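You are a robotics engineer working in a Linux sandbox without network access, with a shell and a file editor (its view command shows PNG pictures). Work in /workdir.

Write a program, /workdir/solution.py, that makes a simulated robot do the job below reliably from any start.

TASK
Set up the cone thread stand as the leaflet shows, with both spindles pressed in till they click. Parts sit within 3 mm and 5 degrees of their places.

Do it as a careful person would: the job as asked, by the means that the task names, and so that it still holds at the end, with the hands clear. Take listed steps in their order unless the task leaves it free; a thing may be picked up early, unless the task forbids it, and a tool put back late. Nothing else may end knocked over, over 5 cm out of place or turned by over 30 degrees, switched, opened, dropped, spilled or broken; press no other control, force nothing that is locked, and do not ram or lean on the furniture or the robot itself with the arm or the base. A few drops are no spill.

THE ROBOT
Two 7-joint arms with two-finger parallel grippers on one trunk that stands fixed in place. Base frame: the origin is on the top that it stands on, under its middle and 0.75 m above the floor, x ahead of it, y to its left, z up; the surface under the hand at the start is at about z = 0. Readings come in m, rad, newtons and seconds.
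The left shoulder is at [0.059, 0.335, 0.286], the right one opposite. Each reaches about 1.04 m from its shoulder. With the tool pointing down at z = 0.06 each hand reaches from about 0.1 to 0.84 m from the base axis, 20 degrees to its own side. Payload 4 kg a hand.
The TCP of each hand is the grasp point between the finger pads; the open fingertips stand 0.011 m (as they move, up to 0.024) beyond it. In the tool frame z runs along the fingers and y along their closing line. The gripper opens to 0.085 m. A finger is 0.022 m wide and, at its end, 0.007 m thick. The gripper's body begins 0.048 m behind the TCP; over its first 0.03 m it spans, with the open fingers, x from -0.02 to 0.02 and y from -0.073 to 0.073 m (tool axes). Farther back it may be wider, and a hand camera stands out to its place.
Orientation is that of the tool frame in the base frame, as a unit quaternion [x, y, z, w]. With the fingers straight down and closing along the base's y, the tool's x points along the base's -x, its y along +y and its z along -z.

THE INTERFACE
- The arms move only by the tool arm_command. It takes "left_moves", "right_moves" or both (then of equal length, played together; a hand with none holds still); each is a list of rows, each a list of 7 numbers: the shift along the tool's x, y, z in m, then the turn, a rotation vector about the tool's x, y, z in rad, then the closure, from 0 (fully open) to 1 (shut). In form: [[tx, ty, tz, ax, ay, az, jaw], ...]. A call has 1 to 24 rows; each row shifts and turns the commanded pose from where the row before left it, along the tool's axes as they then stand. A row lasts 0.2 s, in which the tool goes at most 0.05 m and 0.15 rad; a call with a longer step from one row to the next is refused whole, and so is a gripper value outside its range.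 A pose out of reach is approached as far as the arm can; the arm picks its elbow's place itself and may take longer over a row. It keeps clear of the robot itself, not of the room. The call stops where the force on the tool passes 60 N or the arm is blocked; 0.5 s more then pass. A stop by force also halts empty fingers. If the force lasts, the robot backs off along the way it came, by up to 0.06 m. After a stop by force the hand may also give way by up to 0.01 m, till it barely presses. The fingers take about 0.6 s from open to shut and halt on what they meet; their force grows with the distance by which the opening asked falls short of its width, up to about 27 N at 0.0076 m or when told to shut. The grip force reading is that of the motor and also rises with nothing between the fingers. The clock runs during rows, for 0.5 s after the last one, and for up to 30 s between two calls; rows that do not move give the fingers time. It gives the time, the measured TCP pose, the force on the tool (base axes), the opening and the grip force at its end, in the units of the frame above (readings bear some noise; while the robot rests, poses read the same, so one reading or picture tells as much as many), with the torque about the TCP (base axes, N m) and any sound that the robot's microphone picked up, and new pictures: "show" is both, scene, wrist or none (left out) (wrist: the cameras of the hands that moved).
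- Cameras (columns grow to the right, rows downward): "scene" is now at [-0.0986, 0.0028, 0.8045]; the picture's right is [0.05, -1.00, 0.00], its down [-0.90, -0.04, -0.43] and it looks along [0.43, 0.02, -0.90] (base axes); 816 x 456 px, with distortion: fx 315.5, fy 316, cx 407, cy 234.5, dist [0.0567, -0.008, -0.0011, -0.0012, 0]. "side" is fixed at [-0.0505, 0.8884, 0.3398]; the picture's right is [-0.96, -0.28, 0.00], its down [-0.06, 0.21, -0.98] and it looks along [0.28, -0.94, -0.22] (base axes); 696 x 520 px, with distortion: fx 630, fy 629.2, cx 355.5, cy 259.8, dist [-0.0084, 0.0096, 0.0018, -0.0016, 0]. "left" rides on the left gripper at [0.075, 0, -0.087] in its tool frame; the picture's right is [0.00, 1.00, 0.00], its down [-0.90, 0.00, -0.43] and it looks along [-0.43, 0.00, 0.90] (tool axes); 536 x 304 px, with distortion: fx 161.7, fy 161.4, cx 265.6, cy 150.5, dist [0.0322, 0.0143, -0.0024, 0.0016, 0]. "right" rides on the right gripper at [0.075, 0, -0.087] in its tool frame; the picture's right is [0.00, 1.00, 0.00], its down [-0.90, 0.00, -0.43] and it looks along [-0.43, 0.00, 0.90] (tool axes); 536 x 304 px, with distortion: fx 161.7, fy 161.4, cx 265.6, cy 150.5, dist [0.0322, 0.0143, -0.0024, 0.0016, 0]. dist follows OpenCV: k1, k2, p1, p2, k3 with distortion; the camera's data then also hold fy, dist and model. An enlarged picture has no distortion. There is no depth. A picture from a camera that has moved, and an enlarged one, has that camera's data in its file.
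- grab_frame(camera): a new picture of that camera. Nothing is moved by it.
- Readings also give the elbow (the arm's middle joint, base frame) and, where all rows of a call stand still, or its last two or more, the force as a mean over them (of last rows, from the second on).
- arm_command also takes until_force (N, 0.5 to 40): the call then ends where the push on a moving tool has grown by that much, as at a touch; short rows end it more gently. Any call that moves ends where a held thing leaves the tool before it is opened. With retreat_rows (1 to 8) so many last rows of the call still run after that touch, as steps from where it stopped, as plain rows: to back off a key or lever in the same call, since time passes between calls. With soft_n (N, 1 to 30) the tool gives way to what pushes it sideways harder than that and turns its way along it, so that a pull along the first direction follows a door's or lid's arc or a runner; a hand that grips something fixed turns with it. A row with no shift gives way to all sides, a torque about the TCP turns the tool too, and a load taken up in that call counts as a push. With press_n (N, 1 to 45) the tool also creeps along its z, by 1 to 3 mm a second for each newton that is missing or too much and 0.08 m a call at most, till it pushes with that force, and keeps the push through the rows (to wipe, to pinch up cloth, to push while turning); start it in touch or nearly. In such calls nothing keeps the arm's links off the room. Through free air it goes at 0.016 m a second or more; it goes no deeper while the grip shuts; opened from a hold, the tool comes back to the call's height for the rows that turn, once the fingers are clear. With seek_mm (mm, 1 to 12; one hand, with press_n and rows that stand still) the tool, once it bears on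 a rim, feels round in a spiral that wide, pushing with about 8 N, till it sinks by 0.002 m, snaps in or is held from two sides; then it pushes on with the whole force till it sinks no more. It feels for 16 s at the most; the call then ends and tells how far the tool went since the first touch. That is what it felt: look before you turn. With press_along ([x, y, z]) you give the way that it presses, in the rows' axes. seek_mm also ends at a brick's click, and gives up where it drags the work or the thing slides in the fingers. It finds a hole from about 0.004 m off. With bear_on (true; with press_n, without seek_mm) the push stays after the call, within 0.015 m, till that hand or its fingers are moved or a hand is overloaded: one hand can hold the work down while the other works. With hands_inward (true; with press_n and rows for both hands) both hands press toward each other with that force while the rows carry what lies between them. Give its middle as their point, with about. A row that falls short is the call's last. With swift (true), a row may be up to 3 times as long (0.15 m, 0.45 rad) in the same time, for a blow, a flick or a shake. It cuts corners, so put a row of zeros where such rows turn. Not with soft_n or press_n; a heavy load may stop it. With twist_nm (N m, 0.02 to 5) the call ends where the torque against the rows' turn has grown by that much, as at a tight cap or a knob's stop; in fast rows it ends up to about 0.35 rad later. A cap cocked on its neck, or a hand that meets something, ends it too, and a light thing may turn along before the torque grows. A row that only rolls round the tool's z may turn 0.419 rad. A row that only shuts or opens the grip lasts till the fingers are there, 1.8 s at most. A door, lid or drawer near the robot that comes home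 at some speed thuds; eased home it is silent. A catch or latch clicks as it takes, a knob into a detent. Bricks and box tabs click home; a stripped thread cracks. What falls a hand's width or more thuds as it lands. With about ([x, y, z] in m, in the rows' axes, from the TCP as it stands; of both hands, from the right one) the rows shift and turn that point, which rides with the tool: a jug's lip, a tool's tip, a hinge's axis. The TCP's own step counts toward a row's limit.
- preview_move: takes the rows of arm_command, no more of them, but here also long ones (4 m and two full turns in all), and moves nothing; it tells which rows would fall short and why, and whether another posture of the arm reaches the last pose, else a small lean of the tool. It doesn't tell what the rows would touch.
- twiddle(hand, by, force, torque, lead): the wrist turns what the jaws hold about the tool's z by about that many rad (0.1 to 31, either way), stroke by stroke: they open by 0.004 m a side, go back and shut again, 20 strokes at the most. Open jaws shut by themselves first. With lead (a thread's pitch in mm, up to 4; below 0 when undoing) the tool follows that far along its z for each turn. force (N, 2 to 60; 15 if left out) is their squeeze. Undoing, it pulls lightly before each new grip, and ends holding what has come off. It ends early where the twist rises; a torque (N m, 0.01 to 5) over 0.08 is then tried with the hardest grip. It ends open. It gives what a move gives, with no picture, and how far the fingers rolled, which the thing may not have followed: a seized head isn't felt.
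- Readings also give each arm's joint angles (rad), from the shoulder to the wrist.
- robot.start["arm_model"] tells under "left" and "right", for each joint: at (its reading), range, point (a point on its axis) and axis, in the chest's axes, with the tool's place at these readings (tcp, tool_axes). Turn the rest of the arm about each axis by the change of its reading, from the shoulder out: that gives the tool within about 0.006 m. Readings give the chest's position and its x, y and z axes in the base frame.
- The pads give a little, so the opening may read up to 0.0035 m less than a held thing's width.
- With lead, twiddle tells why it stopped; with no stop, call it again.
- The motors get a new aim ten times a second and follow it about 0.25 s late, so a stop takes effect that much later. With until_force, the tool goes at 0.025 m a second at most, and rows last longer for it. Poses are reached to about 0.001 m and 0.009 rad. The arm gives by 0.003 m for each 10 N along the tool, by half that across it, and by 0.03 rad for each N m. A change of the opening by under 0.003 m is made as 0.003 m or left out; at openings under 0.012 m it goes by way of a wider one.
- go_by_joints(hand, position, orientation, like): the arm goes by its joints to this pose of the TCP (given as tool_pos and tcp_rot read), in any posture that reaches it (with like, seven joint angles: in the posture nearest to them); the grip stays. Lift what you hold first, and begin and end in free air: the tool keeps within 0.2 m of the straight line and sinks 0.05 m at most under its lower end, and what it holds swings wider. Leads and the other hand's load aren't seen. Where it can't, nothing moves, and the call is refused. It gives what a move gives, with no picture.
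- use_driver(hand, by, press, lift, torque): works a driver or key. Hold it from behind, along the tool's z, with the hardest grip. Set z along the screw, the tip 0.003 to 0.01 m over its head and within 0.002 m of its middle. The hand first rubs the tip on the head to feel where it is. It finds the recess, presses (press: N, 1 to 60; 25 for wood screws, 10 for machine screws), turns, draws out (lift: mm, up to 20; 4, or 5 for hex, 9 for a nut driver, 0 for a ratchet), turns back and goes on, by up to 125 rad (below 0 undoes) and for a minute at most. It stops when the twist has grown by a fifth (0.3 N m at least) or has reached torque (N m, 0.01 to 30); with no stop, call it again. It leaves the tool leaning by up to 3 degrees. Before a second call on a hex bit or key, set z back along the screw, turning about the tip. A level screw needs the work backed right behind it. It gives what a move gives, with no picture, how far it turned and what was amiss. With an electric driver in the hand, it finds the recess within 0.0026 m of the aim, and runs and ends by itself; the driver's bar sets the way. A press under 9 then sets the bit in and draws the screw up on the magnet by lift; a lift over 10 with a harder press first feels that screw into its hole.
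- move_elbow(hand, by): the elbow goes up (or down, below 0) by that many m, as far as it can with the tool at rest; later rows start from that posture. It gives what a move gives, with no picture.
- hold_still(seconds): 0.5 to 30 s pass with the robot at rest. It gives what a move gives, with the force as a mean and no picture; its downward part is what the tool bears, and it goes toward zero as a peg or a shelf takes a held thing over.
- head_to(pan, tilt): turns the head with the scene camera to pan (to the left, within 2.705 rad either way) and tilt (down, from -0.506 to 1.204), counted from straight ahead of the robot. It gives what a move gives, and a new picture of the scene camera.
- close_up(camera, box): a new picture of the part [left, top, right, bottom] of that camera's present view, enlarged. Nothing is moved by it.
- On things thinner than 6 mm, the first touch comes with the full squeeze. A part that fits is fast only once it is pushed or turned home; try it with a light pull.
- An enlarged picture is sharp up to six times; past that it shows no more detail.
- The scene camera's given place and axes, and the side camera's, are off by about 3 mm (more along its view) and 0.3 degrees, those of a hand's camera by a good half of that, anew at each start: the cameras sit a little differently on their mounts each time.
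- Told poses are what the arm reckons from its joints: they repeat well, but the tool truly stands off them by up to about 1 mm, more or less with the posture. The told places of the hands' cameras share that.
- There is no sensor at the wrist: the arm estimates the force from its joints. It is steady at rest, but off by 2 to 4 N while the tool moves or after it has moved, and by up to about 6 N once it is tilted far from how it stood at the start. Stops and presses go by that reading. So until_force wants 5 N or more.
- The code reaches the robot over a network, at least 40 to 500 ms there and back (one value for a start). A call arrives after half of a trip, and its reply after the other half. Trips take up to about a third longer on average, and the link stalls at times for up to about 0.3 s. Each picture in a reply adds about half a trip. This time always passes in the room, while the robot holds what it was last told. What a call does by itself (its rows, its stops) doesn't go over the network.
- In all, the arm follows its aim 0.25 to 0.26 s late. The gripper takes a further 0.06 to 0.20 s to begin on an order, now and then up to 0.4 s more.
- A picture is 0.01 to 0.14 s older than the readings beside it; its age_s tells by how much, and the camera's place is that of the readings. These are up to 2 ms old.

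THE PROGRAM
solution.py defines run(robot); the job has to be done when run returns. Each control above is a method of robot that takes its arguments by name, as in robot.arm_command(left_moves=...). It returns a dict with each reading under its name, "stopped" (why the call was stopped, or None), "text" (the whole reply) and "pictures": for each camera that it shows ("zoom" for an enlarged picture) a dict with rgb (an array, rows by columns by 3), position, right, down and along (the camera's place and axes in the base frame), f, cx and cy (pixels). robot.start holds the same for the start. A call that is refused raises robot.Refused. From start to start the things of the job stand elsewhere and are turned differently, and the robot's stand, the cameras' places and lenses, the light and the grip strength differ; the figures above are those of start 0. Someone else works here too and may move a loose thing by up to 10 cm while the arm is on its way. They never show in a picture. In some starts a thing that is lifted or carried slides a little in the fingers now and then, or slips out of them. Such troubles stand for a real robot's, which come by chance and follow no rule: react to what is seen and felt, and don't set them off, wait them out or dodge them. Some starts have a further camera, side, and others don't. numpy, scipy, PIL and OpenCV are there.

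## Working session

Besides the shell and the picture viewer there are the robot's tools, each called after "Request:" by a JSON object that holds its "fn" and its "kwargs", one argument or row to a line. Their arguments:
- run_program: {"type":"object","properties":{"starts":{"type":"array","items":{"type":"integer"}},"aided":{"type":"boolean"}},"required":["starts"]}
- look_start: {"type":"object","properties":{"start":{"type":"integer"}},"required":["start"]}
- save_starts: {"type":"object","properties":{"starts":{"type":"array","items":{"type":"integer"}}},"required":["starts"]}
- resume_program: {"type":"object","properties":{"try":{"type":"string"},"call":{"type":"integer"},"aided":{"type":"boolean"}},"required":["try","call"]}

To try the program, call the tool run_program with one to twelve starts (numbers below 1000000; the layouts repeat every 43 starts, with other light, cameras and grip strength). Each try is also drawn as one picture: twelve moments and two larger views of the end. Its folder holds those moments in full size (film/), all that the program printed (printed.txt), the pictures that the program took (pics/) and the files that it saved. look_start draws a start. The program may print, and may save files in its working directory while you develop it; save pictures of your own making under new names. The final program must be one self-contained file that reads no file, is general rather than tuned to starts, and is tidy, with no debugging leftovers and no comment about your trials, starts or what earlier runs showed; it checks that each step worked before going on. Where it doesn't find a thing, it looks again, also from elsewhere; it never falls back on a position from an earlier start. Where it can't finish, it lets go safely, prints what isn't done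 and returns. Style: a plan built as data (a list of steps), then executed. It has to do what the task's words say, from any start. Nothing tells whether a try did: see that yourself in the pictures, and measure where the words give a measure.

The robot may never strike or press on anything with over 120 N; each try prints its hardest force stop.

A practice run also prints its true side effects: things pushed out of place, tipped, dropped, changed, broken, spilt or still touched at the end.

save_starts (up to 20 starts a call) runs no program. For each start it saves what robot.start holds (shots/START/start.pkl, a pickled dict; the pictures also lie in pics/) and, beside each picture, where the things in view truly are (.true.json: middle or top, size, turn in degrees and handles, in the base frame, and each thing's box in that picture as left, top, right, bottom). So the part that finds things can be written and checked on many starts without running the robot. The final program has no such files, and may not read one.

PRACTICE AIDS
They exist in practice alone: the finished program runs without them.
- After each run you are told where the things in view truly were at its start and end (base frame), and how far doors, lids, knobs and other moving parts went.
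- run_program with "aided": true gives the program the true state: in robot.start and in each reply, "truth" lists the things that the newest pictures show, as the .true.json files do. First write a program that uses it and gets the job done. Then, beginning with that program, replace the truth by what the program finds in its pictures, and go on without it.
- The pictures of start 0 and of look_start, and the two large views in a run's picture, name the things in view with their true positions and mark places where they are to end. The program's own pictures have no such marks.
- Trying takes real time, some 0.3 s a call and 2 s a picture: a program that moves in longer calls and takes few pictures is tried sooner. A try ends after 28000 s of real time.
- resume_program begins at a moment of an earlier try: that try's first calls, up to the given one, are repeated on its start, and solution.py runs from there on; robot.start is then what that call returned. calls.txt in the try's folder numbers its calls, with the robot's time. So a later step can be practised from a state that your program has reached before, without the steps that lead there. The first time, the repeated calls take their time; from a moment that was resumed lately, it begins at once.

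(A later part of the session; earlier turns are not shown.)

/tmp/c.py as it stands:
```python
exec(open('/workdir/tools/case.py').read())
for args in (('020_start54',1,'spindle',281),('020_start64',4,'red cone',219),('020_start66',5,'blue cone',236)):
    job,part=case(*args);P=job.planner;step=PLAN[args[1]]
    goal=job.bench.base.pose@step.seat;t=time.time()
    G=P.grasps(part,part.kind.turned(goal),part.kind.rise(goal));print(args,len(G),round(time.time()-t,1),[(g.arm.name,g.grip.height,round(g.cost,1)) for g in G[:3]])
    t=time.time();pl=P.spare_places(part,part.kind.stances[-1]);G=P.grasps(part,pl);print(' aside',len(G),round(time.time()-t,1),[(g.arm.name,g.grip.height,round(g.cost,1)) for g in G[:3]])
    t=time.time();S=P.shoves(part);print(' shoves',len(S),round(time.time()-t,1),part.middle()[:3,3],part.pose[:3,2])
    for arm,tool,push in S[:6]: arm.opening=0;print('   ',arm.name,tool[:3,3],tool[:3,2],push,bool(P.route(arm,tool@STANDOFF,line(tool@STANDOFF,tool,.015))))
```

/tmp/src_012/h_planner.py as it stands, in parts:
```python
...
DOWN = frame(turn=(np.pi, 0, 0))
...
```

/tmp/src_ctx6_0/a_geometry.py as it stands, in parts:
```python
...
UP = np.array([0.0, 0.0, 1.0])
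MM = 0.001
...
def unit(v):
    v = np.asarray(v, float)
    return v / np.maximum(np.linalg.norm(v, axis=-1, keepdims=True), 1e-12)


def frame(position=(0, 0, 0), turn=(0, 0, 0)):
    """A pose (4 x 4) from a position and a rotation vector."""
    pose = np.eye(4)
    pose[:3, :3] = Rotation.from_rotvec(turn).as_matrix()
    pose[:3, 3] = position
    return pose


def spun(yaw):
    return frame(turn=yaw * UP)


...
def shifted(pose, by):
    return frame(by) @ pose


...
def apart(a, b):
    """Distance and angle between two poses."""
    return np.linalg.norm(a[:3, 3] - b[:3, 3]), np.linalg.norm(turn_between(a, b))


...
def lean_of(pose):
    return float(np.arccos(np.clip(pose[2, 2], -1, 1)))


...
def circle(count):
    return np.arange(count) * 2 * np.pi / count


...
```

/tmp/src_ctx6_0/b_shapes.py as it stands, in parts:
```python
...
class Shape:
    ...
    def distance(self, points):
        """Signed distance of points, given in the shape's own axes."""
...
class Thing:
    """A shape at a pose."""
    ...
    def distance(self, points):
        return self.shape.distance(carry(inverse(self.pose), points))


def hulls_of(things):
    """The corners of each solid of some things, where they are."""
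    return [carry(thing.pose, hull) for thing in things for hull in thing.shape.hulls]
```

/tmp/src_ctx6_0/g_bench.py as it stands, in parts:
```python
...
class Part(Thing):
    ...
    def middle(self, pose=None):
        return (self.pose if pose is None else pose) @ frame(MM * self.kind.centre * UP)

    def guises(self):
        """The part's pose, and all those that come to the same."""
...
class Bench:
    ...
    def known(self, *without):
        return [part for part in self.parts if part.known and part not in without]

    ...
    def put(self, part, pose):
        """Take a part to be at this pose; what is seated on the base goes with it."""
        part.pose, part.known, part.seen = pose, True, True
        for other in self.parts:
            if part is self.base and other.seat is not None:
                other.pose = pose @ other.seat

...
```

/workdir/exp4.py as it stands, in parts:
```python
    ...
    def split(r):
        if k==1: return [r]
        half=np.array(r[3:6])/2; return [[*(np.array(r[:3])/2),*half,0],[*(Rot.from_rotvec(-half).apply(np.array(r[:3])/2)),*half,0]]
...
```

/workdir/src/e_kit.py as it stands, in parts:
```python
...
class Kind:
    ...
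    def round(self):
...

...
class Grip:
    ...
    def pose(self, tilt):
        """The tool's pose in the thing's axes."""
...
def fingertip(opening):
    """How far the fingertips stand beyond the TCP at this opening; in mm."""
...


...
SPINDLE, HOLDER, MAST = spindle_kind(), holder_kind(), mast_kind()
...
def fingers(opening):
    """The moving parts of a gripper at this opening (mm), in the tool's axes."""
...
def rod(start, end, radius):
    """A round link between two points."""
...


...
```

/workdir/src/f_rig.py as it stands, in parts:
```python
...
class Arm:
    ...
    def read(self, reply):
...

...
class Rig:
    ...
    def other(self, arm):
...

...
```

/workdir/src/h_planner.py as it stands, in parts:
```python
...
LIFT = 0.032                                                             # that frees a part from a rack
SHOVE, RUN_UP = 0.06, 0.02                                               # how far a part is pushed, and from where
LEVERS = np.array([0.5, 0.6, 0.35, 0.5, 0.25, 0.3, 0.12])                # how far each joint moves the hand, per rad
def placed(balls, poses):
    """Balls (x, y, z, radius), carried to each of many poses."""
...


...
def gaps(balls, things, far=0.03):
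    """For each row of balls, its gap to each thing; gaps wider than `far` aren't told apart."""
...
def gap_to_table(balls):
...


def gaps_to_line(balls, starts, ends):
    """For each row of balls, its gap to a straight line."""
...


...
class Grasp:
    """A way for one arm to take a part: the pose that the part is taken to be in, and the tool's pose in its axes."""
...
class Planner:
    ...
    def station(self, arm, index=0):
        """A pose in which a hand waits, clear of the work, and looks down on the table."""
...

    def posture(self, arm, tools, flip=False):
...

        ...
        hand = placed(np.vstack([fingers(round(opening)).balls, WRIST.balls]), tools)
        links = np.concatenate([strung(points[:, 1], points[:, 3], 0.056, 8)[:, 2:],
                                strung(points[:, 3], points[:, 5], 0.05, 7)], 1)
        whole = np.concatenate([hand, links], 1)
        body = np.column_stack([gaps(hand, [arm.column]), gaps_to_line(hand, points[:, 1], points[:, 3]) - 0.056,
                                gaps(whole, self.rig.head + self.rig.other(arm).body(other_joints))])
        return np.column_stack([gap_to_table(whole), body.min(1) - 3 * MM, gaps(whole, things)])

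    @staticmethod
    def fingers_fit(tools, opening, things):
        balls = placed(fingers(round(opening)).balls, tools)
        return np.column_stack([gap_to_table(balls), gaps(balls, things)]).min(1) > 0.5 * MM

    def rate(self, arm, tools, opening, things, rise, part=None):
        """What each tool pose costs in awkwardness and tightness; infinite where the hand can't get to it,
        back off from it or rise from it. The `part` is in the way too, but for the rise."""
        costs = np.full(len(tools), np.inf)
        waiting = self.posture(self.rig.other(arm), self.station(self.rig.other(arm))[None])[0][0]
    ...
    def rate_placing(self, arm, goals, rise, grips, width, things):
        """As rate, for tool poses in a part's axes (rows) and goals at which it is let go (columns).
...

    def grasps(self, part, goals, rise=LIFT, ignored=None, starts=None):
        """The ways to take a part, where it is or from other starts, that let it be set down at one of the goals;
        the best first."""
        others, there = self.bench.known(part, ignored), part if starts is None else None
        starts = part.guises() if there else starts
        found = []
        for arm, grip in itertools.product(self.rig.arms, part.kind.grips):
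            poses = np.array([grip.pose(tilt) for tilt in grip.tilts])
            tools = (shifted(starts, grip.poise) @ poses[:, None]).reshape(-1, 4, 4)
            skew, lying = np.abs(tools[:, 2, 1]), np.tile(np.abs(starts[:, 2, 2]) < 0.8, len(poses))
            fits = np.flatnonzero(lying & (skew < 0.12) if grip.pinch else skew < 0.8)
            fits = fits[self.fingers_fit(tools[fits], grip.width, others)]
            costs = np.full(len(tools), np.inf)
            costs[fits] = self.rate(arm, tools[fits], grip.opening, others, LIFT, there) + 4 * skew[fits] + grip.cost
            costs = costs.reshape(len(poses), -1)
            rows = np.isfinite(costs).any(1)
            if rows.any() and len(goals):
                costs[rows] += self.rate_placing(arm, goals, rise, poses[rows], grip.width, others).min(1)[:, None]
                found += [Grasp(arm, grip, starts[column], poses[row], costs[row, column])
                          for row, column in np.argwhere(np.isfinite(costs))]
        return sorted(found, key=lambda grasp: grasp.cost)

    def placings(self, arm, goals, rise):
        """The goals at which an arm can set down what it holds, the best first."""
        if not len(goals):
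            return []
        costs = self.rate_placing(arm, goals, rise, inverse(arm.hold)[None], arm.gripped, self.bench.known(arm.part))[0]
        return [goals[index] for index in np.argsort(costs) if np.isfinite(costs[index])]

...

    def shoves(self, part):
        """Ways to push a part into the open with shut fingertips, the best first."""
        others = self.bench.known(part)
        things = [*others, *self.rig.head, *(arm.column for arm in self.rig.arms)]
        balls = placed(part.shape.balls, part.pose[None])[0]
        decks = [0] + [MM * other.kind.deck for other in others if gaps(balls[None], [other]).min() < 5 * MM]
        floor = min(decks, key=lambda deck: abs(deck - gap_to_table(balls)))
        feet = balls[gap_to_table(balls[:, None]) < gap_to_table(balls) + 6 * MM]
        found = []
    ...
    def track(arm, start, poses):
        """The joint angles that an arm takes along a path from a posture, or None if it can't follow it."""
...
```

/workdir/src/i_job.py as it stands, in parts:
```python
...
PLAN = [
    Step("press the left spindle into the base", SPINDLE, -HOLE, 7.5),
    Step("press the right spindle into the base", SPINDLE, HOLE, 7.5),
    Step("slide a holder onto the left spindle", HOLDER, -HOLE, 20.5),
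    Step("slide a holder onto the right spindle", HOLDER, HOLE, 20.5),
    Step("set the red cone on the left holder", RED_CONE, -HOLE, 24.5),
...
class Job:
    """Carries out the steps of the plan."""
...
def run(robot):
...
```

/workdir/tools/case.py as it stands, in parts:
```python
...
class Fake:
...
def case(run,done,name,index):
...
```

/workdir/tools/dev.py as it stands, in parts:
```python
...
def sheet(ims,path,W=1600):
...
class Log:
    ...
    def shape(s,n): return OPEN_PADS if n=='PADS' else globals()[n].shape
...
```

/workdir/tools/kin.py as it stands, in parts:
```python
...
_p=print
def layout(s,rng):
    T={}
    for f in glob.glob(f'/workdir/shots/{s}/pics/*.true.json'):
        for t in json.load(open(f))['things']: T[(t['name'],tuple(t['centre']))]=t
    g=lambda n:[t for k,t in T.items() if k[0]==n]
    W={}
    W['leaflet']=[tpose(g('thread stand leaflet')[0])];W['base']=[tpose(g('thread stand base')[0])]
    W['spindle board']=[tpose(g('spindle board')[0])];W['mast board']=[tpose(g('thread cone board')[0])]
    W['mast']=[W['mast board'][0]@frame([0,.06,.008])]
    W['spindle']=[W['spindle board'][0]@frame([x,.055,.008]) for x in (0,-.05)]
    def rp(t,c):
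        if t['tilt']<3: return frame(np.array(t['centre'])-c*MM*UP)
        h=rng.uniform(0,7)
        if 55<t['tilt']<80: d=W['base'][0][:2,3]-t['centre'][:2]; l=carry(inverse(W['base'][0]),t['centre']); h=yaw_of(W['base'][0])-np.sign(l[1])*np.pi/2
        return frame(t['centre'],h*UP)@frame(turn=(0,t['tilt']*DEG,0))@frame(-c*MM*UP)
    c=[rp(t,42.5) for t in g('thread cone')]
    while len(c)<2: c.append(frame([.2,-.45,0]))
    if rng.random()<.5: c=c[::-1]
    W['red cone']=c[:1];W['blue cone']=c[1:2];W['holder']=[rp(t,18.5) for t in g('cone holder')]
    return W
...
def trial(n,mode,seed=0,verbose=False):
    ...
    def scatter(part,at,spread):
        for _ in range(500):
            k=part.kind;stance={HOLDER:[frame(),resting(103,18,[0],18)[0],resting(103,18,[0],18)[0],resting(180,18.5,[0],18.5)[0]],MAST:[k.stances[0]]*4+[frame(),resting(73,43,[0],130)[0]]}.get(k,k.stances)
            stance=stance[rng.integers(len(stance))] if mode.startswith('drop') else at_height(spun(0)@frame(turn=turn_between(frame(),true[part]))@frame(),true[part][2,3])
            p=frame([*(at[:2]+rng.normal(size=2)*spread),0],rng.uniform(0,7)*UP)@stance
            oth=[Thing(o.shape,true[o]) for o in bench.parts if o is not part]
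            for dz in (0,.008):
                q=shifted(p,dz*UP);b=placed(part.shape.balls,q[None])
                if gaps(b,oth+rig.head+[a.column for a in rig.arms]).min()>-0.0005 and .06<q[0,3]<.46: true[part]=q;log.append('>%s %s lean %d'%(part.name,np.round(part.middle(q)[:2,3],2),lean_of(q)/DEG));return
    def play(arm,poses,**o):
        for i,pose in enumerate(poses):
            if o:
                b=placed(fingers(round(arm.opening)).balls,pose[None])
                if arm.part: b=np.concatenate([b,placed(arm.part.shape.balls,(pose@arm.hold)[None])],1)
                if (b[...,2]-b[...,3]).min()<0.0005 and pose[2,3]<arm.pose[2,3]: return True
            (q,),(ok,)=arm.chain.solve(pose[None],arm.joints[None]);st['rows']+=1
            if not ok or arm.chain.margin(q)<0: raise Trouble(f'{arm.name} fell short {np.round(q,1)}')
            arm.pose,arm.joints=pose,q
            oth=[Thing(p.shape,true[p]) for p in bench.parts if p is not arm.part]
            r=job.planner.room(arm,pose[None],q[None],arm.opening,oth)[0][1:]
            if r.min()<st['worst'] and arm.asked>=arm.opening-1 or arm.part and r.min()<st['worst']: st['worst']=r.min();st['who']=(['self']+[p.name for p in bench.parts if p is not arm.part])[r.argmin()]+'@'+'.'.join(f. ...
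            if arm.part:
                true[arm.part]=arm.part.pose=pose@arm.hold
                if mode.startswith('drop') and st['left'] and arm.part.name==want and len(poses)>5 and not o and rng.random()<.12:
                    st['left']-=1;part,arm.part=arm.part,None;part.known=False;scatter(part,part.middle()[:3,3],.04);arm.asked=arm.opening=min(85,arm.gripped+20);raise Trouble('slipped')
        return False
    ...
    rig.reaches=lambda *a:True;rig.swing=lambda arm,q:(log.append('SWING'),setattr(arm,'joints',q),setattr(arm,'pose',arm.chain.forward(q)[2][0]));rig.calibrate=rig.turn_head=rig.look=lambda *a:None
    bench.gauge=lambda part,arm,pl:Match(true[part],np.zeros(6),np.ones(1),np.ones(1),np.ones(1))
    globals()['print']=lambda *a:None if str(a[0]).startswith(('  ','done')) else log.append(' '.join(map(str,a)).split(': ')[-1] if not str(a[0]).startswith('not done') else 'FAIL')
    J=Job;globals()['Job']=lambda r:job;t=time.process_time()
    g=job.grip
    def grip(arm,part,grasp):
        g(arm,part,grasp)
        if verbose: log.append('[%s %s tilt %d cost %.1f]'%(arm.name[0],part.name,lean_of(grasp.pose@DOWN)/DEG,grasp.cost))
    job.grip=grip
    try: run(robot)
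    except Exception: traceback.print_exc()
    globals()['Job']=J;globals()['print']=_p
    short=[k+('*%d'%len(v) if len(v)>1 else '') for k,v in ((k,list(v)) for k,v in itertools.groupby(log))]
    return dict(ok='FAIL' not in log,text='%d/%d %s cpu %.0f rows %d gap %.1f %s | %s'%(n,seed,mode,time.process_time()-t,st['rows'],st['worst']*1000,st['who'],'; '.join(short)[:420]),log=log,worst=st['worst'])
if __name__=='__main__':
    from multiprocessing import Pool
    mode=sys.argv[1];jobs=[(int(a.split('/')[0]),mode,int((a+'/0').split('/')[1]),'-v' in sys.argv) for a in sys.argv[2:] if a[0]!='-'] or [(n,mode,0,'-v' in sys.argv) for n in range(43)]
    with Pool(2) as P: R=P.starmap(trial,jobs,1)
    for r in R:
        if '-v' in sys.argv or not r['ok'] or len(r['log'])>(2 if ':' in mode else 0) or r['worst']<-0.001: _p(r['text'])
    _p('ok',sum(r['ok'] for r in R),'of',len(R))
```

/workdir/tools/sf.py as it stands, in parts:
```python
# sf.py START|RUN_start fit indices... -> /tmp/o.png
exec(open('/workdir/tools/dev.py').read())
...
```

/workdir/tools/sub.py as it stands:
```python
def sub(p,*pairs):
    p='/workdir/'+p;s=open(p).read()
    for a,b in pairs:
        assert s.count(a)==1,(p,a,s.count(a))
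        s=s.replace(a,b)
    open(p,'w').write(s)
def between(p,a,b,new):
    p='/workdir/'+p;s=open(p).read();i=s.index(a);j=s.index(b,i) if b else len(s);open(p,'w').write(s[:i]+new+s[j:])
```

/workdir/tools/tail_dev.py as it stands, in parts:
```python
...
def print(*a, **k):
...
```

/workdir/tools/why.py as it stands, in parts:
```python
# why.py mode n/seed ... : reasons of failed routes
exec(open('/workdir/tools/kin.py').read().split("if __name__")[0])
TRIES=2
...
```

```bash
cd /workdir && python3 - <<'EOF'
exec(open('/workdir/tools/sub.py').read())
sub('tools/kin.py',("""            for dz in (0,.008):
                q=shifted(p,dz*UP);b=placed(part.shape.balls,q[None])
                if gaps(b,oth+rig.head+[a.column for a in rig.arms]).min()>-0.0005 and .06<q[0,3]<.46: true[part]=q;log""",
"""            solid=oth+rig.head+[rod(a.chain.shoulder*[1,1,0],a.chain.shoulder,46) for a in rig.arms]
            free=lambda q:gaps(placed(part.shape.balls,q[None]),solid).min()>-0.0005
            for dz in (0,.008,.02):
                q=shifted(p,dz*UP)
                if dz and (gaps(placed(part.shape.balls,q[None]),solid).min()>0.002 or not any(o.distance(part.middle(q)[:3,3]*[1,1,0]+.004*UP)<0 for o in oth)):
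                    continue
                if mode.startswith('roll') and free(q):
                    if lean_of(q)<1: continue
                    if part.kind is not MAST:
                        way=unit(np.cross(q[:3,2],UP))*rng.choice([-1,1]);hit=False
                        for _ in range(150):
                            if not free(shifted(q,.001*way)): hit=True;break
                            q=shifted(q,.001*way)
                        if not hit or dz and not any(o.distance(part.middle(q)[:3,3]*[1,1,0]+.004*UP)<0 for o in oth): break
                        for _ in range(600*(rng.random()<.7)):
                            m=part.middle(q)[:3,3];r=frame(m+way*rng.uniform(0,.001),rng.normal()*.03*UP)@frame(-m)@q
                            if free(r) and np.linalg.norm(np.cross(r[:3,2],UP)@way)>.6: q=r
                if free(q) and .06<q[0,3]<.5: true[part]=q;log"""),
("if mode.startswith('drop') else at_height","if not mode.startswith('move') else at_height"),
("if mode.startswith('drop') and st['left']","if mode[:4] in('drop','roll') and st['left']"),
("""            arm.pose,arm.joints=pose,q
""","""            step=(pose-arm.pose)[:3,3];arm.pose,arm.joints=pose,q
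            if 'shove' in [f.name for f in traceback.extract_stack()[-5:-1]] and abs(step[2])<1e-4 and o:
                for p in bench.parts:
                    for _ in range(10):
                        if p.kind.grips and p.seat is None and gaps(placed(fingers(0).balls,pose[None]),[Thing(p.shape,true[p])]).min()<0: true[p]=shifted(true[p],step/5)
"""),
("""    job.grip=grip
""","""    job.grip=grip
    sh=job.shove
    def shove(part):
        a=true[part];r=sh(part);log.append('SHOVE %s %d'%(r,1000*apart(a,true[part])[0]));return r
    job.shove=shove
"""))
EOF
export OMP_NUM_THREADS=1; time timeout 560 python3 tools/kin.py roll:spindle 2>&1 | cut -c1-330
```

```text
real	9m20.012s
user	0m0.297s
sys	0m0.028s
```

```bash
cd /workdir && pkill -f tools/kin.py; python3 - <<'EOF'
exec(open('/workdir/tools/sub.py').read())
sub('tools/kin.py',("""    try: run(robot)
""","""    whole=list(PLAN)
    if ':' in mode:
        idx=[i for i,s_ in enumerate(PLAN) if next(p for p in bench.parts if p.kind is s_.kind).name==want]
        first=idx[rng.integers(len(idx))]
        for s_ in PLAN[:first]:
            p=next(p for p in bench.parts if p.kind is s_.kind and p.seat is None);p.seat=s_.seat;true[p]=true[bench.base]@s_.seat
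        for p in bench.parts:
            if p.kind.grips and p.seat is None and p.name!=want and first>1 and gaps(placed(p.shape.balls,true[p][None]),[Thing(o.shape,true[o]) for o in bench.parts if o.seat is not None]).min()<.004: true[p]=frame([.16,0,0])
        PLAN[:]=PLAN[first:idx[-1]+1]
    try: run(robot)
"""),
("    globals()['Job']=J;globals()['print']=_p\n","    globals()['Job']=J;globals()['print']=_p;PLAN[:]=whole\n"),
("not o and rng.random()<.12","not o and (rng.random()<.08 or i==len(poses)-1)"),
("""    with Pool(2) as P: R=P.starmap(trial,jobs,1)
    for r in R:
        if '-v' in sys.argv or not r['ok'] or len(r['log'])>(2 if ':' in mode else 0) or r['worst']<-0.001: _p(r['text'])
""","""    R=[]
    with Pool(2) as P:
      for r in P.imap_unordered(star,jobs):
        R.append(r)
        if '-v' in sys.argv or not r['ok'] or len(r['log'])>(4 if ':' in mode else 0) or r['worst']<-0.002: _p(r['text'],flush=True)
"""),
("if __name__=='__main__':","def star(a): return trial(*a)\nif __name__=='__main__':"))
EOF
export OMP_NUM_THREADS=1; time timeout 560 python3 tools/kin.py roll:spindle 2>&1 | cut -c1-300
```

```text
1/0 roll:spindle cpu 6 rows 274 gap -7.2 spindle board@close_in.skim.feel.go | >spindle [0.4  0.21] lean 89; slipped
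3/0 roll:spindle cpu 3 rows 244 gap -4.3 base@close_in.skim.feel.go | >spindle [0.34 0.03] lean 89; slipped
4/0 roll:spindle cpu 6 rows 301 gap -7.3 spindle board@close_in.skim.feel.go | >spindle [0.28 0.14] lean 89; slipped
5/0 roll:spindle cpu 6 rows 341 gap -4.2 base@close_in.skim.feel.go | >spindle [0.26 0.02] lean 89; slipped
6/0 roll:spindle cpu 5 rows 338 gap -12.0 holder@close_in.skim.feel.go | >spindle [0.31 0.05] lean 89; slipped
8/0 roll:spindle cpu 6 rows 316 gap -7.2 spindle board@close_in.skim.feel.go | >spindle [0.36 0.15] lean 89; slipped
9/0 roll:spindle cpu 3 rows 242 gap -7.2 spindle board@close_in.skim.feel.go | >spindle [0.26 0.14] lean 89; slipped
2/0 roll:spindle cpu 47 rows 750 gap -2.2 spindle board@shove.skim.feel.go | >spindle [0.34 0.3 ] lean 89; slipped; SHOVE True 0; the spindle had to be moved first; SHOVE True 0; the spindle had to be moved first; SHOVE False 0; no way to move the spindle; SHOVE False 0; no way to move the spindle; 
11/0 roll:spindle cpu 5 rows 318 gap -4.2 spindle board@close_in.skim.feel.go | >spindle [0.28 0.04] lean 89; slipped; the holder had to be moved first
13/0 roll:spindle cpu 9 rows 359 gap -6.6 spindle board@close_in.skim.feel.go | >spindle [0.31 0.08] lean 89; slipped; SHOVE True 64; the spindle had to be moved first
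16/0 roll:spindle cpu 3 rows 269 gap -5.3 spindle board@close_in.skim.feel.go | >spindle [0.26 0.05] lean 89; slipped
10/0 roll:spindle cpu 43 rows 219 gap 10.7 spindle@insert.let_go.back_off.go | >spindle [ 0.23 -0.13] lean 89; slipped; SHOVE False 0; no way to move the spindle; SHOVE False 0; no way to move the spindle; SHOVE False 0; no way to move the spindle; SHOVE False 0; no way to move the spindle; SHOVE Fa
17/0 roll:spindle cpu 6 rows 339 gap -4.6 spindle board@close_in.skim.feel.go | >spindle [0.28 0.06] lean 89; slipped
19/0 roll:spindle cpu 5 rows 324 gap -4.3 base@close_in.skim.feel.go | >spindle [0.34 0.  ] lean 89; slipped
20/0 roll:spindle cpu 6 rows 285 gap -7.3 spindle board@close_in.skim.feel.go | >spindle [0.34 0.43] lean 89; slipped
23/0 roll:spindle cpu 3 rows 247 gap -4.2 spindle board@close_in.skim.feel.go | >spindle [0.3  0.05] lean 89; slipped
25/0 roll:spindle cpu 6 rows 302 gap -7.2 spindle board@close_in.skim.feel.go | >spindle [0.36 0.15] lean 89; slipped
18/0 roll:spindle cpu 35 rows 216 gap -5.6 spindle board@close_in.skim.feel.go | >spindle [0.22 0.22] lean 89; slipped; no way to carry the spindle to its place*9; FAIL
32/0 roll:spindle cpu 5 rows 351 gap -4.3 base@close_in.skim.feel.go | >spindle [ 0.23 -0.19] lean 89; slipped
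29/0 roll:spindle cpu 22 rows 547 gap 0.2 spindle@shove.shove.feel.go | >spindle [0.3  0.03] lean 89; slipped; SHOVE True 67; the spindle had to be moved first; SHOVE True 0; the spindle had to be moved first; SHOVE True 63; the spindle had to be moved first
34/0 roll:spindle cpu 3 rows 236 gap -7.3 spindle board@close_in.skim.feel.go | >spindle [0.34 0.23] lean 89; slipped
35/0 roll:spindle cpu 5 rows 307 gap -7.3 spindle board@close_in.skim.feel.go | >spindle [0.34 0.15] lean 89; slipped
33/0 roll:spindle cpu 15 rows 528 gap 0.2 spindle@shove.shove.feel.go | >spindle [0.28 0.05] lean 89; slipped; SHOVE True 68; the spindle had to be moved first; SHOVE True 68; the spindle had to be moved first
39/0 roll:spindle cpu 4 rows 242 gap -3.3 base@close_in.skim.feel.go | >spindle [ 0.19 -0.03] lean 89; slipped
38/0 roll:spindle cpu 5 rows 297 gap -2.0 spindle board@close_in.skim.feel.go | >spindle [0.37 0.29] lean 89; slipped
40/0 roll:spindle cpu 3 rows 243 gap -7.2 spindle board@close_in.skim.feel.go | >spindle [0.37 0.15] lean 89; slipped
42/0 roll:spindle cpu 15 rows 418 gap 0.0 spindle@shove.shove.feel.go | >spindle [ 0.35 -0.01] lean 89; slipped; SHOVE True 0; the spindle had to be moved first; SHOVE True 60; the spindle had to be moved first
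ok 40 of 43
real	3m3.057s
user	5m48.519s
sys	0m1.713s
```

```bash
cd /workdir && python3 - <<'EOF'
exec(open('/workdir/tools/sub.py').read())
sub('tools/kin.py',("""                if (b[...,2]-b[...,3]).min()<0.0005 and pose[2,3]<arm.pose[2,3]: return True
""","""                if min((b[...,2]-b[...,3]).min(),gaps(b[:,:len(fingers(round(arm.opening)).balls)],[Thing(p.shape,true[p]) for p in bench.parts if p.kind.deck]).min())<0.0003 and pose[2,3]<arm.pose[2,3]-1e-5: return True
"""),
("""                if dz and (gaps(placed(part.shape.balls,q[None]),solid).min()>0.002 or not any(o.distance(part.middle(q)[:3,3]*[1,1,0]+.004*UP)<0 for o in oth)):""",
"""                decked=lambda q:any(o.distance(part.middle(q)[:3,3]*[1,1,0]+(dz-.002)*UP)<0 for o in oth[1:4])
                if dz and not decked(q):"""),
("if not hit or dz and not any(o.distance(part.middle(q)[:3,3]*[1,1,0]+.004*UP)<0 for o in oth): break","if not hit or dz and not decked(q): break"),
("    return dict(ok=","    pickle.dump(dict(n=n,true=[true[p] for p in bench.parts],seat=[p.seat for p in bench.parts],held=[(a.pose,a.joints,a.opening,bench.parts.index(a.part) if a.part else None,a.hold) for a in rig.arms]),open('/tmp/kin_%d_%d.pkl'%(n,seed),'wb'))\n    return dict(ok="))
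EOF
cat > tools/top.py <<'EOF'
# top.py n/seed ... : top view of the harness's end state -> /tmp/o.png
exec(open('/workdir/tools/case.py').read())
def state(a):
    n,seed=map(int,(a+'/0').split('/')[:2]);S=pickle.load(open('/tmp/kin_%d_%d.pkl'%(n,seed),'rb'))
    job=Job(Fake(n));b=job.bench
    for p,t,s in zip(b.parts,S['true'],S['seat']): b.put(p,t)
    for p,t,s in zip(b.parts,S['true'],S['seat']): p.seat=s
    for arm in job.rig.arms: arm.pose=job.planner.station(arm);arm.joints=job.planner.posture(arm,arm.pose[None])[0][0]
    job.rig.reaches=lambda *a:True
    return job
def draw(job,label=''):
    im=np.full((400,800,3),255,np.uint8)
    things=job.bench.parts+job.rig.head[:1]+[a.column for a in job.rig.arms]
    for t in sorted(things,key=lambda t:hulls_of([t])[0][:,2].max()):
        c={'red cone':(220,0,0),'blue cone':(0,0,220),'base':(0,150,0),'spindle':(255,0,255),'mast':(255,120,0)}.get(getattr(t,'name',''),(90,90,90))
        for h in hulls_of([t]): cv2.polylines(im,[cv2.convexHull((np.column_stack([.62-h[:,1],.62-h[:,0]])*640*16).astype(np.int32))],True,c,1,cv2.LINE_AA,4)
    cv2.putText(im,label,(5,20),0,.6,(0,0,0));return im
if __name__=='__main__': sheet([draw(state(a),a) for a in sys.argv[1:]],'/tmp/o.png',1610)
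EOF
export OMP_NUM_THREADS=1; time timeout 560 python3 tools/kin.py roll:spindle 2 10 18 29 33 42 2>&1 | cut -c1-400; python3 tools/top.py 2 10 18
```

```text
10/0 roll:spindle cpu 46 rows 219 gap 10.7 spindle@insert.let_go.back_off.go | >spindle [ 0.23 -0.13] lean 89; slipped; SHOVE False 0; no way to move the spindle; SHOVE False 0; no way to move the spindle; SHOVE False 0; no way to move the spindle; SHOVE False 0; no way to move the spindle; SHOVE False 0; no way to move the spindle; SHOVE False 0; no way to move the spindle; SHOVE False 0; no way 
2/0 roll:spindle cpu 49 rows 748 gap -0.3 spindle board@shove.shove.feel.go | >spindle [0.34 0.3 ] lean 89; slipped; SHOVE True 0; the spindle had to be moved first; SHOVE True 0; the spindle had to be moved first; SHOVE False 0; no way to move the spindle; SHOVE False 0; no way to move the spindle; SHOVE True 0; the spindle had to be moved first; SHOVE True 0; the spindle had to be moved first; S
33/0 roll:spindle cpu 15 rows 528 gap 0.2 spindle@shove.shove.feel.go | >spindle [0.28 0.05] lean 89; slipped; SHOVE True 68; the spindle had to be moved first; SHOVE True 68; the spindle had to be moved first
29/0 roll:spindle cpu 22 rows 547 gap 0.2 spindle@shove.shove.feel.go | >spindle [0.3  0.03] lean 89; slipped; SHOVE True 67; the spindle had to be moved first; SHOVE True 0; the spindle had to be moved first; SHOVE True 63; the spindle had to be moved first
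42/0 roll:spindle cpu 15 rows 418 gap 0.0 spindle@shove.shove.feel.go | >spindle [ 0.35 -0.01] lean 89; slipped; SHOVE True 0; the spindle had to be moved first; SHOVE True 60; the spindle had to be moved first
ok 4 of 6
real	1m24.662s
user	2m32.535s
sys	0m1.899s
```

View /tmp/o.png

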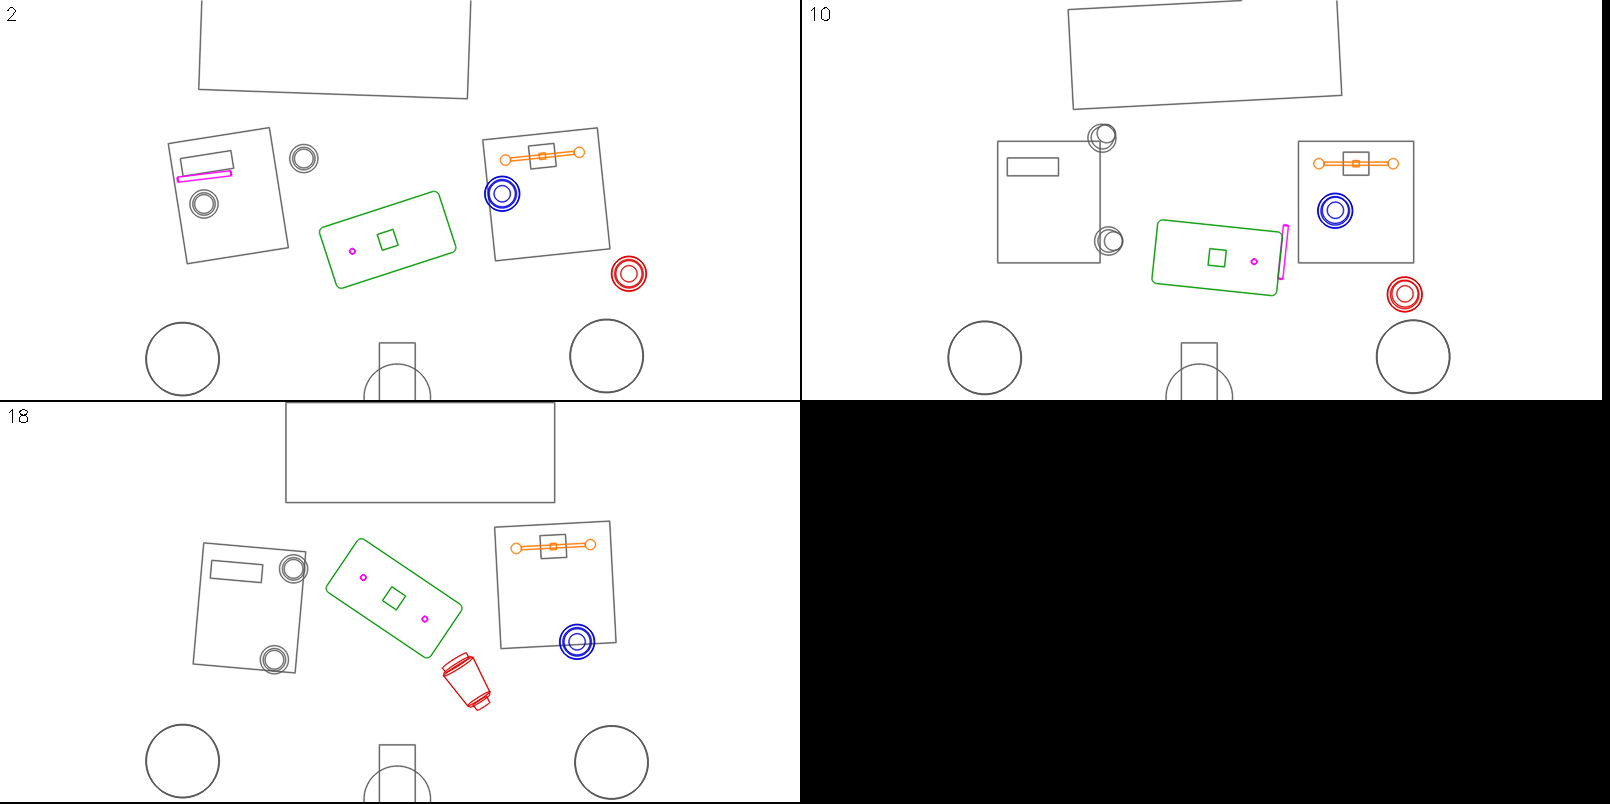

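```bash
cd /workdir && python3 - <<'EOF'
exec(open('/workdir/tools/sub.py').read())
between('src/h_planner.py',"    def shoves(","    @staticmethod\n    def track(",'''    def pushers(self, radius):
        """Poses of the shut hand from which, going along x, it runs into a ball that rests on the origin."""
        draw = self.rng
        tools = np.array([frame((-radius - RUN_UP, draw.uniform(-0.012, 0.012), 0), draw.normal(size=3) * [0.45, 0.45, 0])
                          @ DOWN @ spun(draw.choice(circle(4)) + draw.normal(0, 0.2)) @ frame(-MM * fingertip(0) * UP)
                          for _ in range(600)])
        tools[:, 2, 3] += 0.4 * radius - gap_to_table(placed(fingers(0).balls, tools))
        ends = np.array([[[-0.1, 0, radius]], [[0, 0, radius]]])
        return tools[gaps_to_line(placed(fingers(0).balls, tools), *ends) < 0.3 * radius]

    def shoves(self, part):
        """Ways to push a part into the open, the best first: an arm, the tool's pose behind the part, and its push."""
        others = self.bench.known(part)
        things = [*others, *self.rig.head, *(arm.column for arm in self.rig.arms)]
        balls = placed(part.shape.balls, part.pose[None])[0]
        decks = [0] + [MM * other.kind.deck for other in others if gaps(balls[None], [other]).min() < 5 * MM]
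        floor = min(decks, key=lambda deck: abs(deck - gap_to_table(balls)))
        feet = balls[gap_to_table(balls[:, None]) < gap_to_table(balls) + 6 * MM]
        pushers, found = self.pushers(feet[:, 3].max()), []
        for heading, length in itertools.product(circle(24) + np.arctan2(part.pose[1, 2], part.pose[0, 2]), SHOVES):
            way = spun(heading)[:3, 0]
            slide = np.array([shifted(part.pose, run * way) for run in np.linspace(0, length, 8)])
            room = gaps(placed(part.shape.balls, slide), things, far=0.06)
            if (room < np.minimum(room[0], 3 * MM) - 2 * MM).any():
                continue
            x, y, _, _ = feet[np.argmin(feet[:, :3] @ way - feet[:, 3])]
            tools, push = frame((x, y, floor), heading * UP) @ pushers, (length + RUN_UP) * way
            for share in np.linspace(0, 1, 8):
                tools = tools[self.fingers_fit(shifted(tools, share * push), 0, others)]
            crowding = (6 * ((1 - np.maximum(room[-1], 0) / 0.06) ** 2).sum() - 30 * length
                        + 40 * max(abs(part.middle(slide[-1])[0, 3] - 0.3) - 0.1, 0))
            for arm in self.rig.arms:
                costs = crowding + np.maximum(self.rate(arm, tools[:60], 0, others, 0, part),
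                                              self.rate(arm, shifted(tools[:60], push), 0, others, 0))
                if np.isfinite(costs).any():
                    found.append((costs.min(), arm, tools[costs.argmin()], push))
        return [shove[1:] for shove in sorted(found, key=lambda shove: shove[0])]

''')
sub('src/h_planner.py',("SHOVE, RUN_UP = 0.06, 0.02    ","SHOVES, RUN_UP = (0.03, 0.07), 0.02"))
EOF
export OMP_NUM_THREADS=1; python3 /tmp/c.py | grep -v "^    "; time timeout 560 python3 tools/kin.py roll:spindle 2 10 13 29 33 42 -v 2>&1 | cut -c1-400
```

```text
('020_start54', 1, 'spindle', 281) 2 0.2 [('left', 42.5, np.float64(13.4)), ('left', 42.5, np.float64(13.5))]
 aside 6 0.4 [('left', 42.5, np.float64(9.1)), ('left', 42.5, np.float64(9.2)), ('left', 42.5, np.float64(9.3))]
 shoves 29 3.3 [ 0.224 -0.283  0.01 ] [0.217 0.951 0.22 ]
('020_start64', 4, 'red cone', 219) 0 0.1 []
 aside 0 0.1 []
 shoves 26 4.2 [ 0.134 -0.282  0.024] [ 0.143 -0.986 -0.088]
('020_start66', 5, 'blue cone', 236) 0 0.1 []
 aside 0 0.1 []
 shoves 20 3.1 [ 0.129 -0.36   0.022] [-0.318 -0.944 -0.087]
2/0 roll:spindle cpu 10 rows 402 gap 0.1 spindle@shove.shove.feel.go | [l spindle tilt 15 cost 1.0]; >spindle [0.34 0.3 ] lean 89; slipped; [l spindle tilt 15 cost 1.0]; SHOVE True 71; the spindle had to be moved first; [l spindle tilt 50 cost 5.1]
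10/0 roll:spindle cpu 10 rows 425 gap 0.4 spindle@shove.shove.feel.go | [l spindle tilt 15 cost 1.1]; >spindle [ 0.23 -0.13] lean 89; slipped; [l spindle tilt 15 cost 1.0]; SHOVE True 73; the spindle had to be moved first; [r spindle tilt 59 cost 7.9]
13/0 roll:spindle cpu 12 rows 405 gap 0.7 spindle@shove.shove.feel.go | [l spindle tilt 15 cost 0.8]; >spindle [0.31 0.08] lean 89; slipped; [l spindle tilt 15 cost 0.8]; SHOVE True 71; the spindle had to be moved first; [r spindle tilt 59 cost 5.1]
29/0 roll:spindle cpu 17 rows 476 gap 0.4 spindle@shove.shove.feel.go | [l spindle tilt 15 cost 0.9]; >spindle [0.3  0.03] lean 89; slipped; [l spindle tilt 15 cost 0.8]; SHOVE True 72; the spindle had to be moved first; SHOVE True 73; the spindle had to be moved first; [r spindle tilt 59 cost 6.2]
42/0 roll:spindle cpu 10 rows 347 gap 0.3 spindle@shove.shove.feel.go | [l spindle tilt 15 cost 0.7]; >spindle [ 0.35 -0.01] lean 89; slipped; SHOVE True 72; the spindle had to be moved first; [r spindle tilt 50 cost 5.6]
33/0 roll:spindle cpu 54 rows 1151 gap 0.1 spindle@shove.shove.feel.go | [l spindle tilt 15 cost 0.8]; >spindle [0.28 0.05] lean 89; slipped; [l spindle tilt 15 cost 0.8]; SHOVE True 72; the spindle had to be moved first; SHOVE True 74; the spindle had to be moved first; SHOVE True 75; the spindle had to be moved first; SHOVE True 73; the spindle had to be moved first; SHOVE True 74; the spindle h
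ok 5 of 6
real	1m16.625s
user	1m53.303s
sys	0m0.898s
```

```bash
cd /workdir && export OMP_NUM_THREADS=1; cat > /tmp/c2.py <<'EOF'
__name__='x'
exec(open('/workdir/tools/top.py').read())
job=state('33');sheet([draw(job)],'/tmp/o.png',810)
part=[p for p in job.bench.parts if p.kind is SPINDLE and p.seat is None and lean_of(p.pose)>1][0]
print(part.middle()[:3,3],part.pose[:3,2])
for arm,tool,push in job.planner.shoves(part)[:8]: print(arm.name,tool[:3,3],tool[:3,2],push)
EOF
python3 /tmp/c2.py
```

```text
[0.288 0.052 0.004] [0.996 0.087 0.   ]
right [0.222 0.061 0.027] [-0.021 -0.163 -0.986] [0.09  0.008 0.   ]
right [0.362 0.068 0.026] [-0.347 -0.031 -0.937] [-0.09  -0.008  0.   ]
left [0.362 0.068 0.026] [-0.347 -0.031 -0.937] [-0.09  -0.008  0.   ]
left [0.232 0.06  0.026] [-0.438 -0.184 -0.88 ] [0.09  0.008 0.   ]
right [0.222 0.061 0.027] [-0.021 -0.163 -0.986] [0.05  0.004 0.   ]
right [0.362 0.068 0.026] [-0.347 -0.031 -0.937] [-0.05  -0.004  0.   ]
left [0.362 0.068 0.026] [-0.347 -0.031 -0.937] [-0.05  -0.004  0.   ]
left [0.232 0.06  0.026] [-0.438 -0.184 -0.88 ] [0.05  0.004 0.   ]
```

View /tmp/o.png

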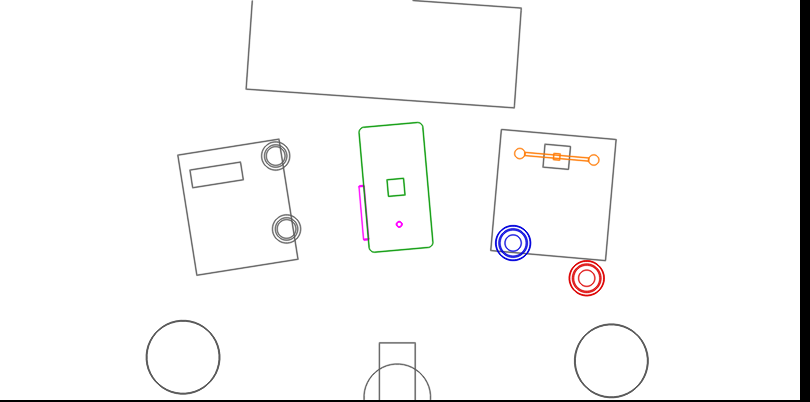

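```bash
cd /workdir && python3 - <<'EOF'
exec(open('/workdir/tools/sub.py').read())
between('src/h_planner.py',"    def grasps(","    def placings(",'''    def picks(self, starts, kind, things, part=None):
        """For each arm and grip: tool poses in a part's axes, and what each (row) costs at each start (column)."""
        for arm, grip in itertools.product(self.rig.arms, kind.grips):
            poses = np.array([grip.pose(tilt) for tilt in grip.tilts])
            tools = (shifted(starts, grip.poise) @ poses[:, None]).reshape(-1, 4, 4)
            skew, lying = np.abs(tools[:, 2, 1]), np.tile(np.abs(starts[:, 2, 2]) < 0.8, len(poses))
            fits = np.flatnonzero(lying & (skew < 0.12) if grip.pinch else skew < 0.8)
            fits = fits[self.fingers_fit(tools[fits], grip.width, things)]
            costs = np.full(len(tools), np.inf)
            costs[fits] = self.rate(arm, tools[fits], grip.opening, things, LIFT, part) + 4 * skew[fits] + grip.cost
            yield arm, grip, poses, costs.reshape(len(poses), -1)

    def grasps(self, part, goals, rise=LIFT, ignored=None, starts=None):
        """The ways to take a part, where it is or from other starts, that let it be set down at one of the goals;
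        the best first."""
        others, there = self.bench.known(part, ignored), part if starts is None else None
        starts = part.guises() if there else starts
        found = []
        for arm, grip, poses, costs in self.picks(starts, part.kind, others, there):
            rows = np.isfinite(costs).any(1)
            if rows.any() and len(goals):
                costs[rows] += self.rate_placing(arm, goals, rise, poses[rows], grip.width, others).min(1)[:, None]
                found += [Grasp(arm, grip, starts[column], poses[row], costs[row, column])
                          for row, column in np.argwhere(np.isfinite(costs))]
        return sorted(found, key=lambda grasp: grasp.cost)

''')
sub('src/h_planner.py',("SHOVES, RUN_UP = (0.03, 0.07), 0.02      ","SHOVES, RUN_UP = (0.03, 0.07, 0.11), 0.02"),
("circle(24) + np.arctan2","circle(16) + np.arctan2"),
("""            room = gaps(placed(part.shape.balls, slide), things, far=0.06)
            if (room < np.minimum(room[0], 3 * MM) - 2 * MM).any():
""","""            room, end = gaps(placed(part.shape.balls, slide), things), part.middle(slide[-1])[:3, 3]
            if (room < np.minimum(room[0], 3 * MM) - 2 * MM).any() or end[0] < 0.11 or abs(end[1]) > 0.54:
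"""),
("""            crowding = (6 * ((1 - np.maximum(room[-1], 0) / 0.06) ** 2).sum() - 30 * length
                        + 40 * max(abs(part.middle(slide[-1])[0, 3] - 0.3) - 0.1, 0))
            for arm in self.rig.arms:
                costs = crowding + np.maximum(self.rate(arm, tools[:60], 0, others, 0, part),
                                              self.rate(arm, shifted(tools[:60], push), 0, others, 0))
                if np.isfinite(costs).any():
                    found.append((costs.min(), arm, tools[costs.argmin()], push))
""","""            for arm in self.rig.arms:
                costs = np.maximum(self.rate(arm, tools[:60], 0, others, 0, part),
                                   self.rate(arm, shifted(tools[:60], push), 0, others, 0))
                if np.isfinite(costs).any():
                    onward = [pick[-1].min() for pick in self.picks(shifted(part.guises(), length * way), part.kind, others)]
                    found.append((costs.min() + min(*onward, 20), arm, tools[costs.argmin()], push))
"""))
EOF
export OMP_NUM_THREADS=1; python3 /tmp/c.py ; time timeout 560 python3 tools/kin.py roll:spindle 2 10 13 29 33 42 -v 2>&1 | cut -c1-400
```

```text
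('020_start54', 1, 'spindle', 281) 2 0.2 [('left', 42.5, np.float64(13.4)), ('left', 42.5, np.float64(13.5))]
 aside 6 0.4 [('left', 42.5, np.float64(9.1)), ('left', 42.5, np.float64(9.2)), ('left', 42.5, np.float64(9.3))]
 shoves 29 10.6 [ 0.224 -0.283  0.01 ] [0.217 0.951 0.22 ]
    right [ 0.204 -0.321  0.023] [-0.608 -0.183 -0.773] [0.089 0.015 0.   ] True
    right [ 0.2   -0.322  0.026] [-0.454 -0.103 -0.885] [0.128 0.022 0.   ] True
    right [ 0.2   -0.323  0.027] [-0.479 -0.225 -0.849] [0.076 0.048 0.   ] True
    left [ 0.194 -0.329  0.026] [-0.142 -0.093 -0.986] [0.128 0.022 0.   ] True
    left [ 0.2   -0.319  0.027] [-0.449 -0.144 -0.882] [0.089 0.015 0.   ] True
    right [ 0.2   -0.323  0.027] [-0.479 -0.225 -0.849] [0.11  0.069 0.   ] True
('020_start64', 4, 'red cone', 219) 0 0.1 []
 aside 0 0.1 []
 shoves 17 5.3 [ 0.134 -0.282  0.024] [ 0.143 -0.986 -0.088]
    left [ 0.097 -0.203  0.034] [-0.164 -0.329 -0.93 ] [ 0.066 -0.112  0.   ] True
    right [ 0.186 -0.357  0.03 ] [-0.713  0.433 -0.552] [-0.026  0.043  0.   ] True
    left [ 0.097 -0.203  0.034] [-0.164 -0.329 -0.93 ] [ 0.046 -0.077  0.   ] True
    right [ 0.155 -0.368  0.03 ] [-0.493  0.672 -0.552] [-0.007  0.049  0.   ] True
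    right [ 0.14  -0.362  0.03 ] [-0.629  0.365 -0.687] [0.012 0.048 0.   ] True
    right [ 0.14  -0.362  0.03 ] [-0.629  0.365 -0.687] [0.022 0.087 0.   ] True
('020_start66', 5, 'blue cone', 236) 0 0.1 []
 aside 0 0.1 []
 shoves 15 4.2 [ 0.129 -0.36   0.022] [-0.318 -0.944 -0.087]
    right [ 0.149 -0.272  0.03 ] [-0.757 -0.302 -0.579] [ 0.006 -0.09   0.   ] True
    left [ 0.132 -0.274  0.034] [-0.295 -0.22  -0.93 ] [ 0.009 -0.13   0.   ] True
    right [ 0.127 -0.431  0.033] [-0.542  0.03  -0.84 ] [0.041 0.123 0.   ] True
    left [ 0.149 -0.272  0.03 ] [-0.757 -0.302 -0.579] [ 0.006 -0.09   0.   ] True
    right [ 0.098 -0.435  0.03 ] [-0.396  0.61  -0.687] [0.059 0.068 0.   ] True
    right [ 0.114 -0.448  0.03 ] [-0.136  0.823 -0.552] [0.029 0.085 0.   ] True
10/0 roll:spindle cpu 13 rows 425 gap 0.4 spindle@shove.shove.feel.go | [l spindle tilt 15 cost 1.1]; >spindle [ 0.23 -0.13] lean 89; slipped; [l spindle tilt 15 cost 1.0]; SHOVE True 73; the spindle had to be moved first; [r spindle tilt 59 cost 7.9]
2/0 roll:spindle cpu 13 rows 386 gap 0.4 spindle@shove.shove.feel.go | [l spindle tilt 15 cost 1.0]; >spindle [0.34 0.3 ] lean 89; slipped; [l spindle tilt 15 cost 1.0]; SHOVE True 111; the spindle had to be moved first; [l spindle tilt 50 cost 5.0]
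13/0 roll:spindle cpu 16 rows 353 gap 0.3 spindle@shove.shove.feel.go | [l spindle tilt 15 cost 0.8]; >spindle [0.31 0.08] lean 89; slipped; [l spindle tilt 15 cost 0.8]; SHOVE True 32; the spindle had to be moved first; [l spindle tilt 50 cost 6.1]
29/0 roll:spindle cpu 18 rows 464 gap 0.2 spindle@shove.shove.feel.go | [l spindle tilt 15 cost 0.9]; >spindle [0.3  0.03] lean 89; slipped; [l spindle tilt 15 cost 0.8]; SHOVE True 32; the spindle had to be moved first; SHOVE True 110; the spindle had to be moved first; [r spindle tilt 39 cost 9.6]
33/0 roll:spindle cpu 14 rows 427 gap 0.3 spindle@shove.shove.feel.go | [l spindle tilt 15 cost 0.8]; >spindle [0.28 0.05] lean 89; slipped; [l spindle tilt 15 cost 0.8]; SHOVE True 108; the spindle had to be moved first; [l spindle tilt 70 cost 6.6]
42/0 roll:spindle cpu 16 rows 327 gap 0.5 base@shove.shove.feel.go | [l spindle tilt 15 cost 0.7]; >spindle [ 0.35 -0.01] lean 89; slipped; SHOVE True 108; the spindle had to be moved first; [l spindle tilt 50 cost 5.0]
ok 6 of 6
real	0m47.973s
user	1m29.349s
sys	0m0.758s
```

```bash
cd /workdir; export OMP_NUM_THREADS=1; time timeout 570 python3 tools/kin.py roll:red_cone 2>&1 | cut -c1-330
```

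```text
0/0 roll:red_cone cpu 33 rows 454 gap 0.2 red cone@shove.shove.feel.go | >red cone [ 0.12 -0.27] lean 96; slipped; SHOVE False 0; no way to move the red cone; SHOVE False 0; no way to move the red cone; SHOVE False 0; no way to move the red cone; SHOVE True 85; the red cone had to be moved first
7/0 roll:red_cone cpu 14 rows 497 gap 0.5 red cone@shove.shove.feel.go | >red cone [0.1  0.11] lean 96; slipped; SHOVE True 29; the red cone had to be moved first; SHOVE True 29; the red cone had to be moved first
15/0 roll:red_cone cpu 16 rows 450 gap 0.1 red cone@shove.shove.feel.go | >red cone [ 0.16 -0.17] lean 96; slipped; SHOVE True 19; the red cone had to be moved first*2
40/0 roll:red_cone cpu 28 rows 536 gap 0.0 red cone@shove.shove.feel.go | >red cone [ 0.35 -0.32] lean 96; slipped; SHOVE True 100; the red cone had to be moved first; no way to carry the red cone to its place
ok 43 of 43
real	4m42.233s
user	9m2.782s
sys	0m1.022s
```

```bash
cd /workdir && export OMP_NUM_THREADS=1; time timeout 575 python3 tools/kin.py drop:mast 2>&1 | cut -c1-330
```

```text
8/0 drop:mast cpu 21 rows 459 gap 0.0 mast@shove.shove.feel.go | >mast [ 0.34 -0.21] lean 73; slipped; SHOVE True 37; the mast had to be moved first; SHOVE True 81; the mast had to be moved first
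ok 43 of 43
real	1m23.729s
user	2m43.547s
sys	0m2.030s
```

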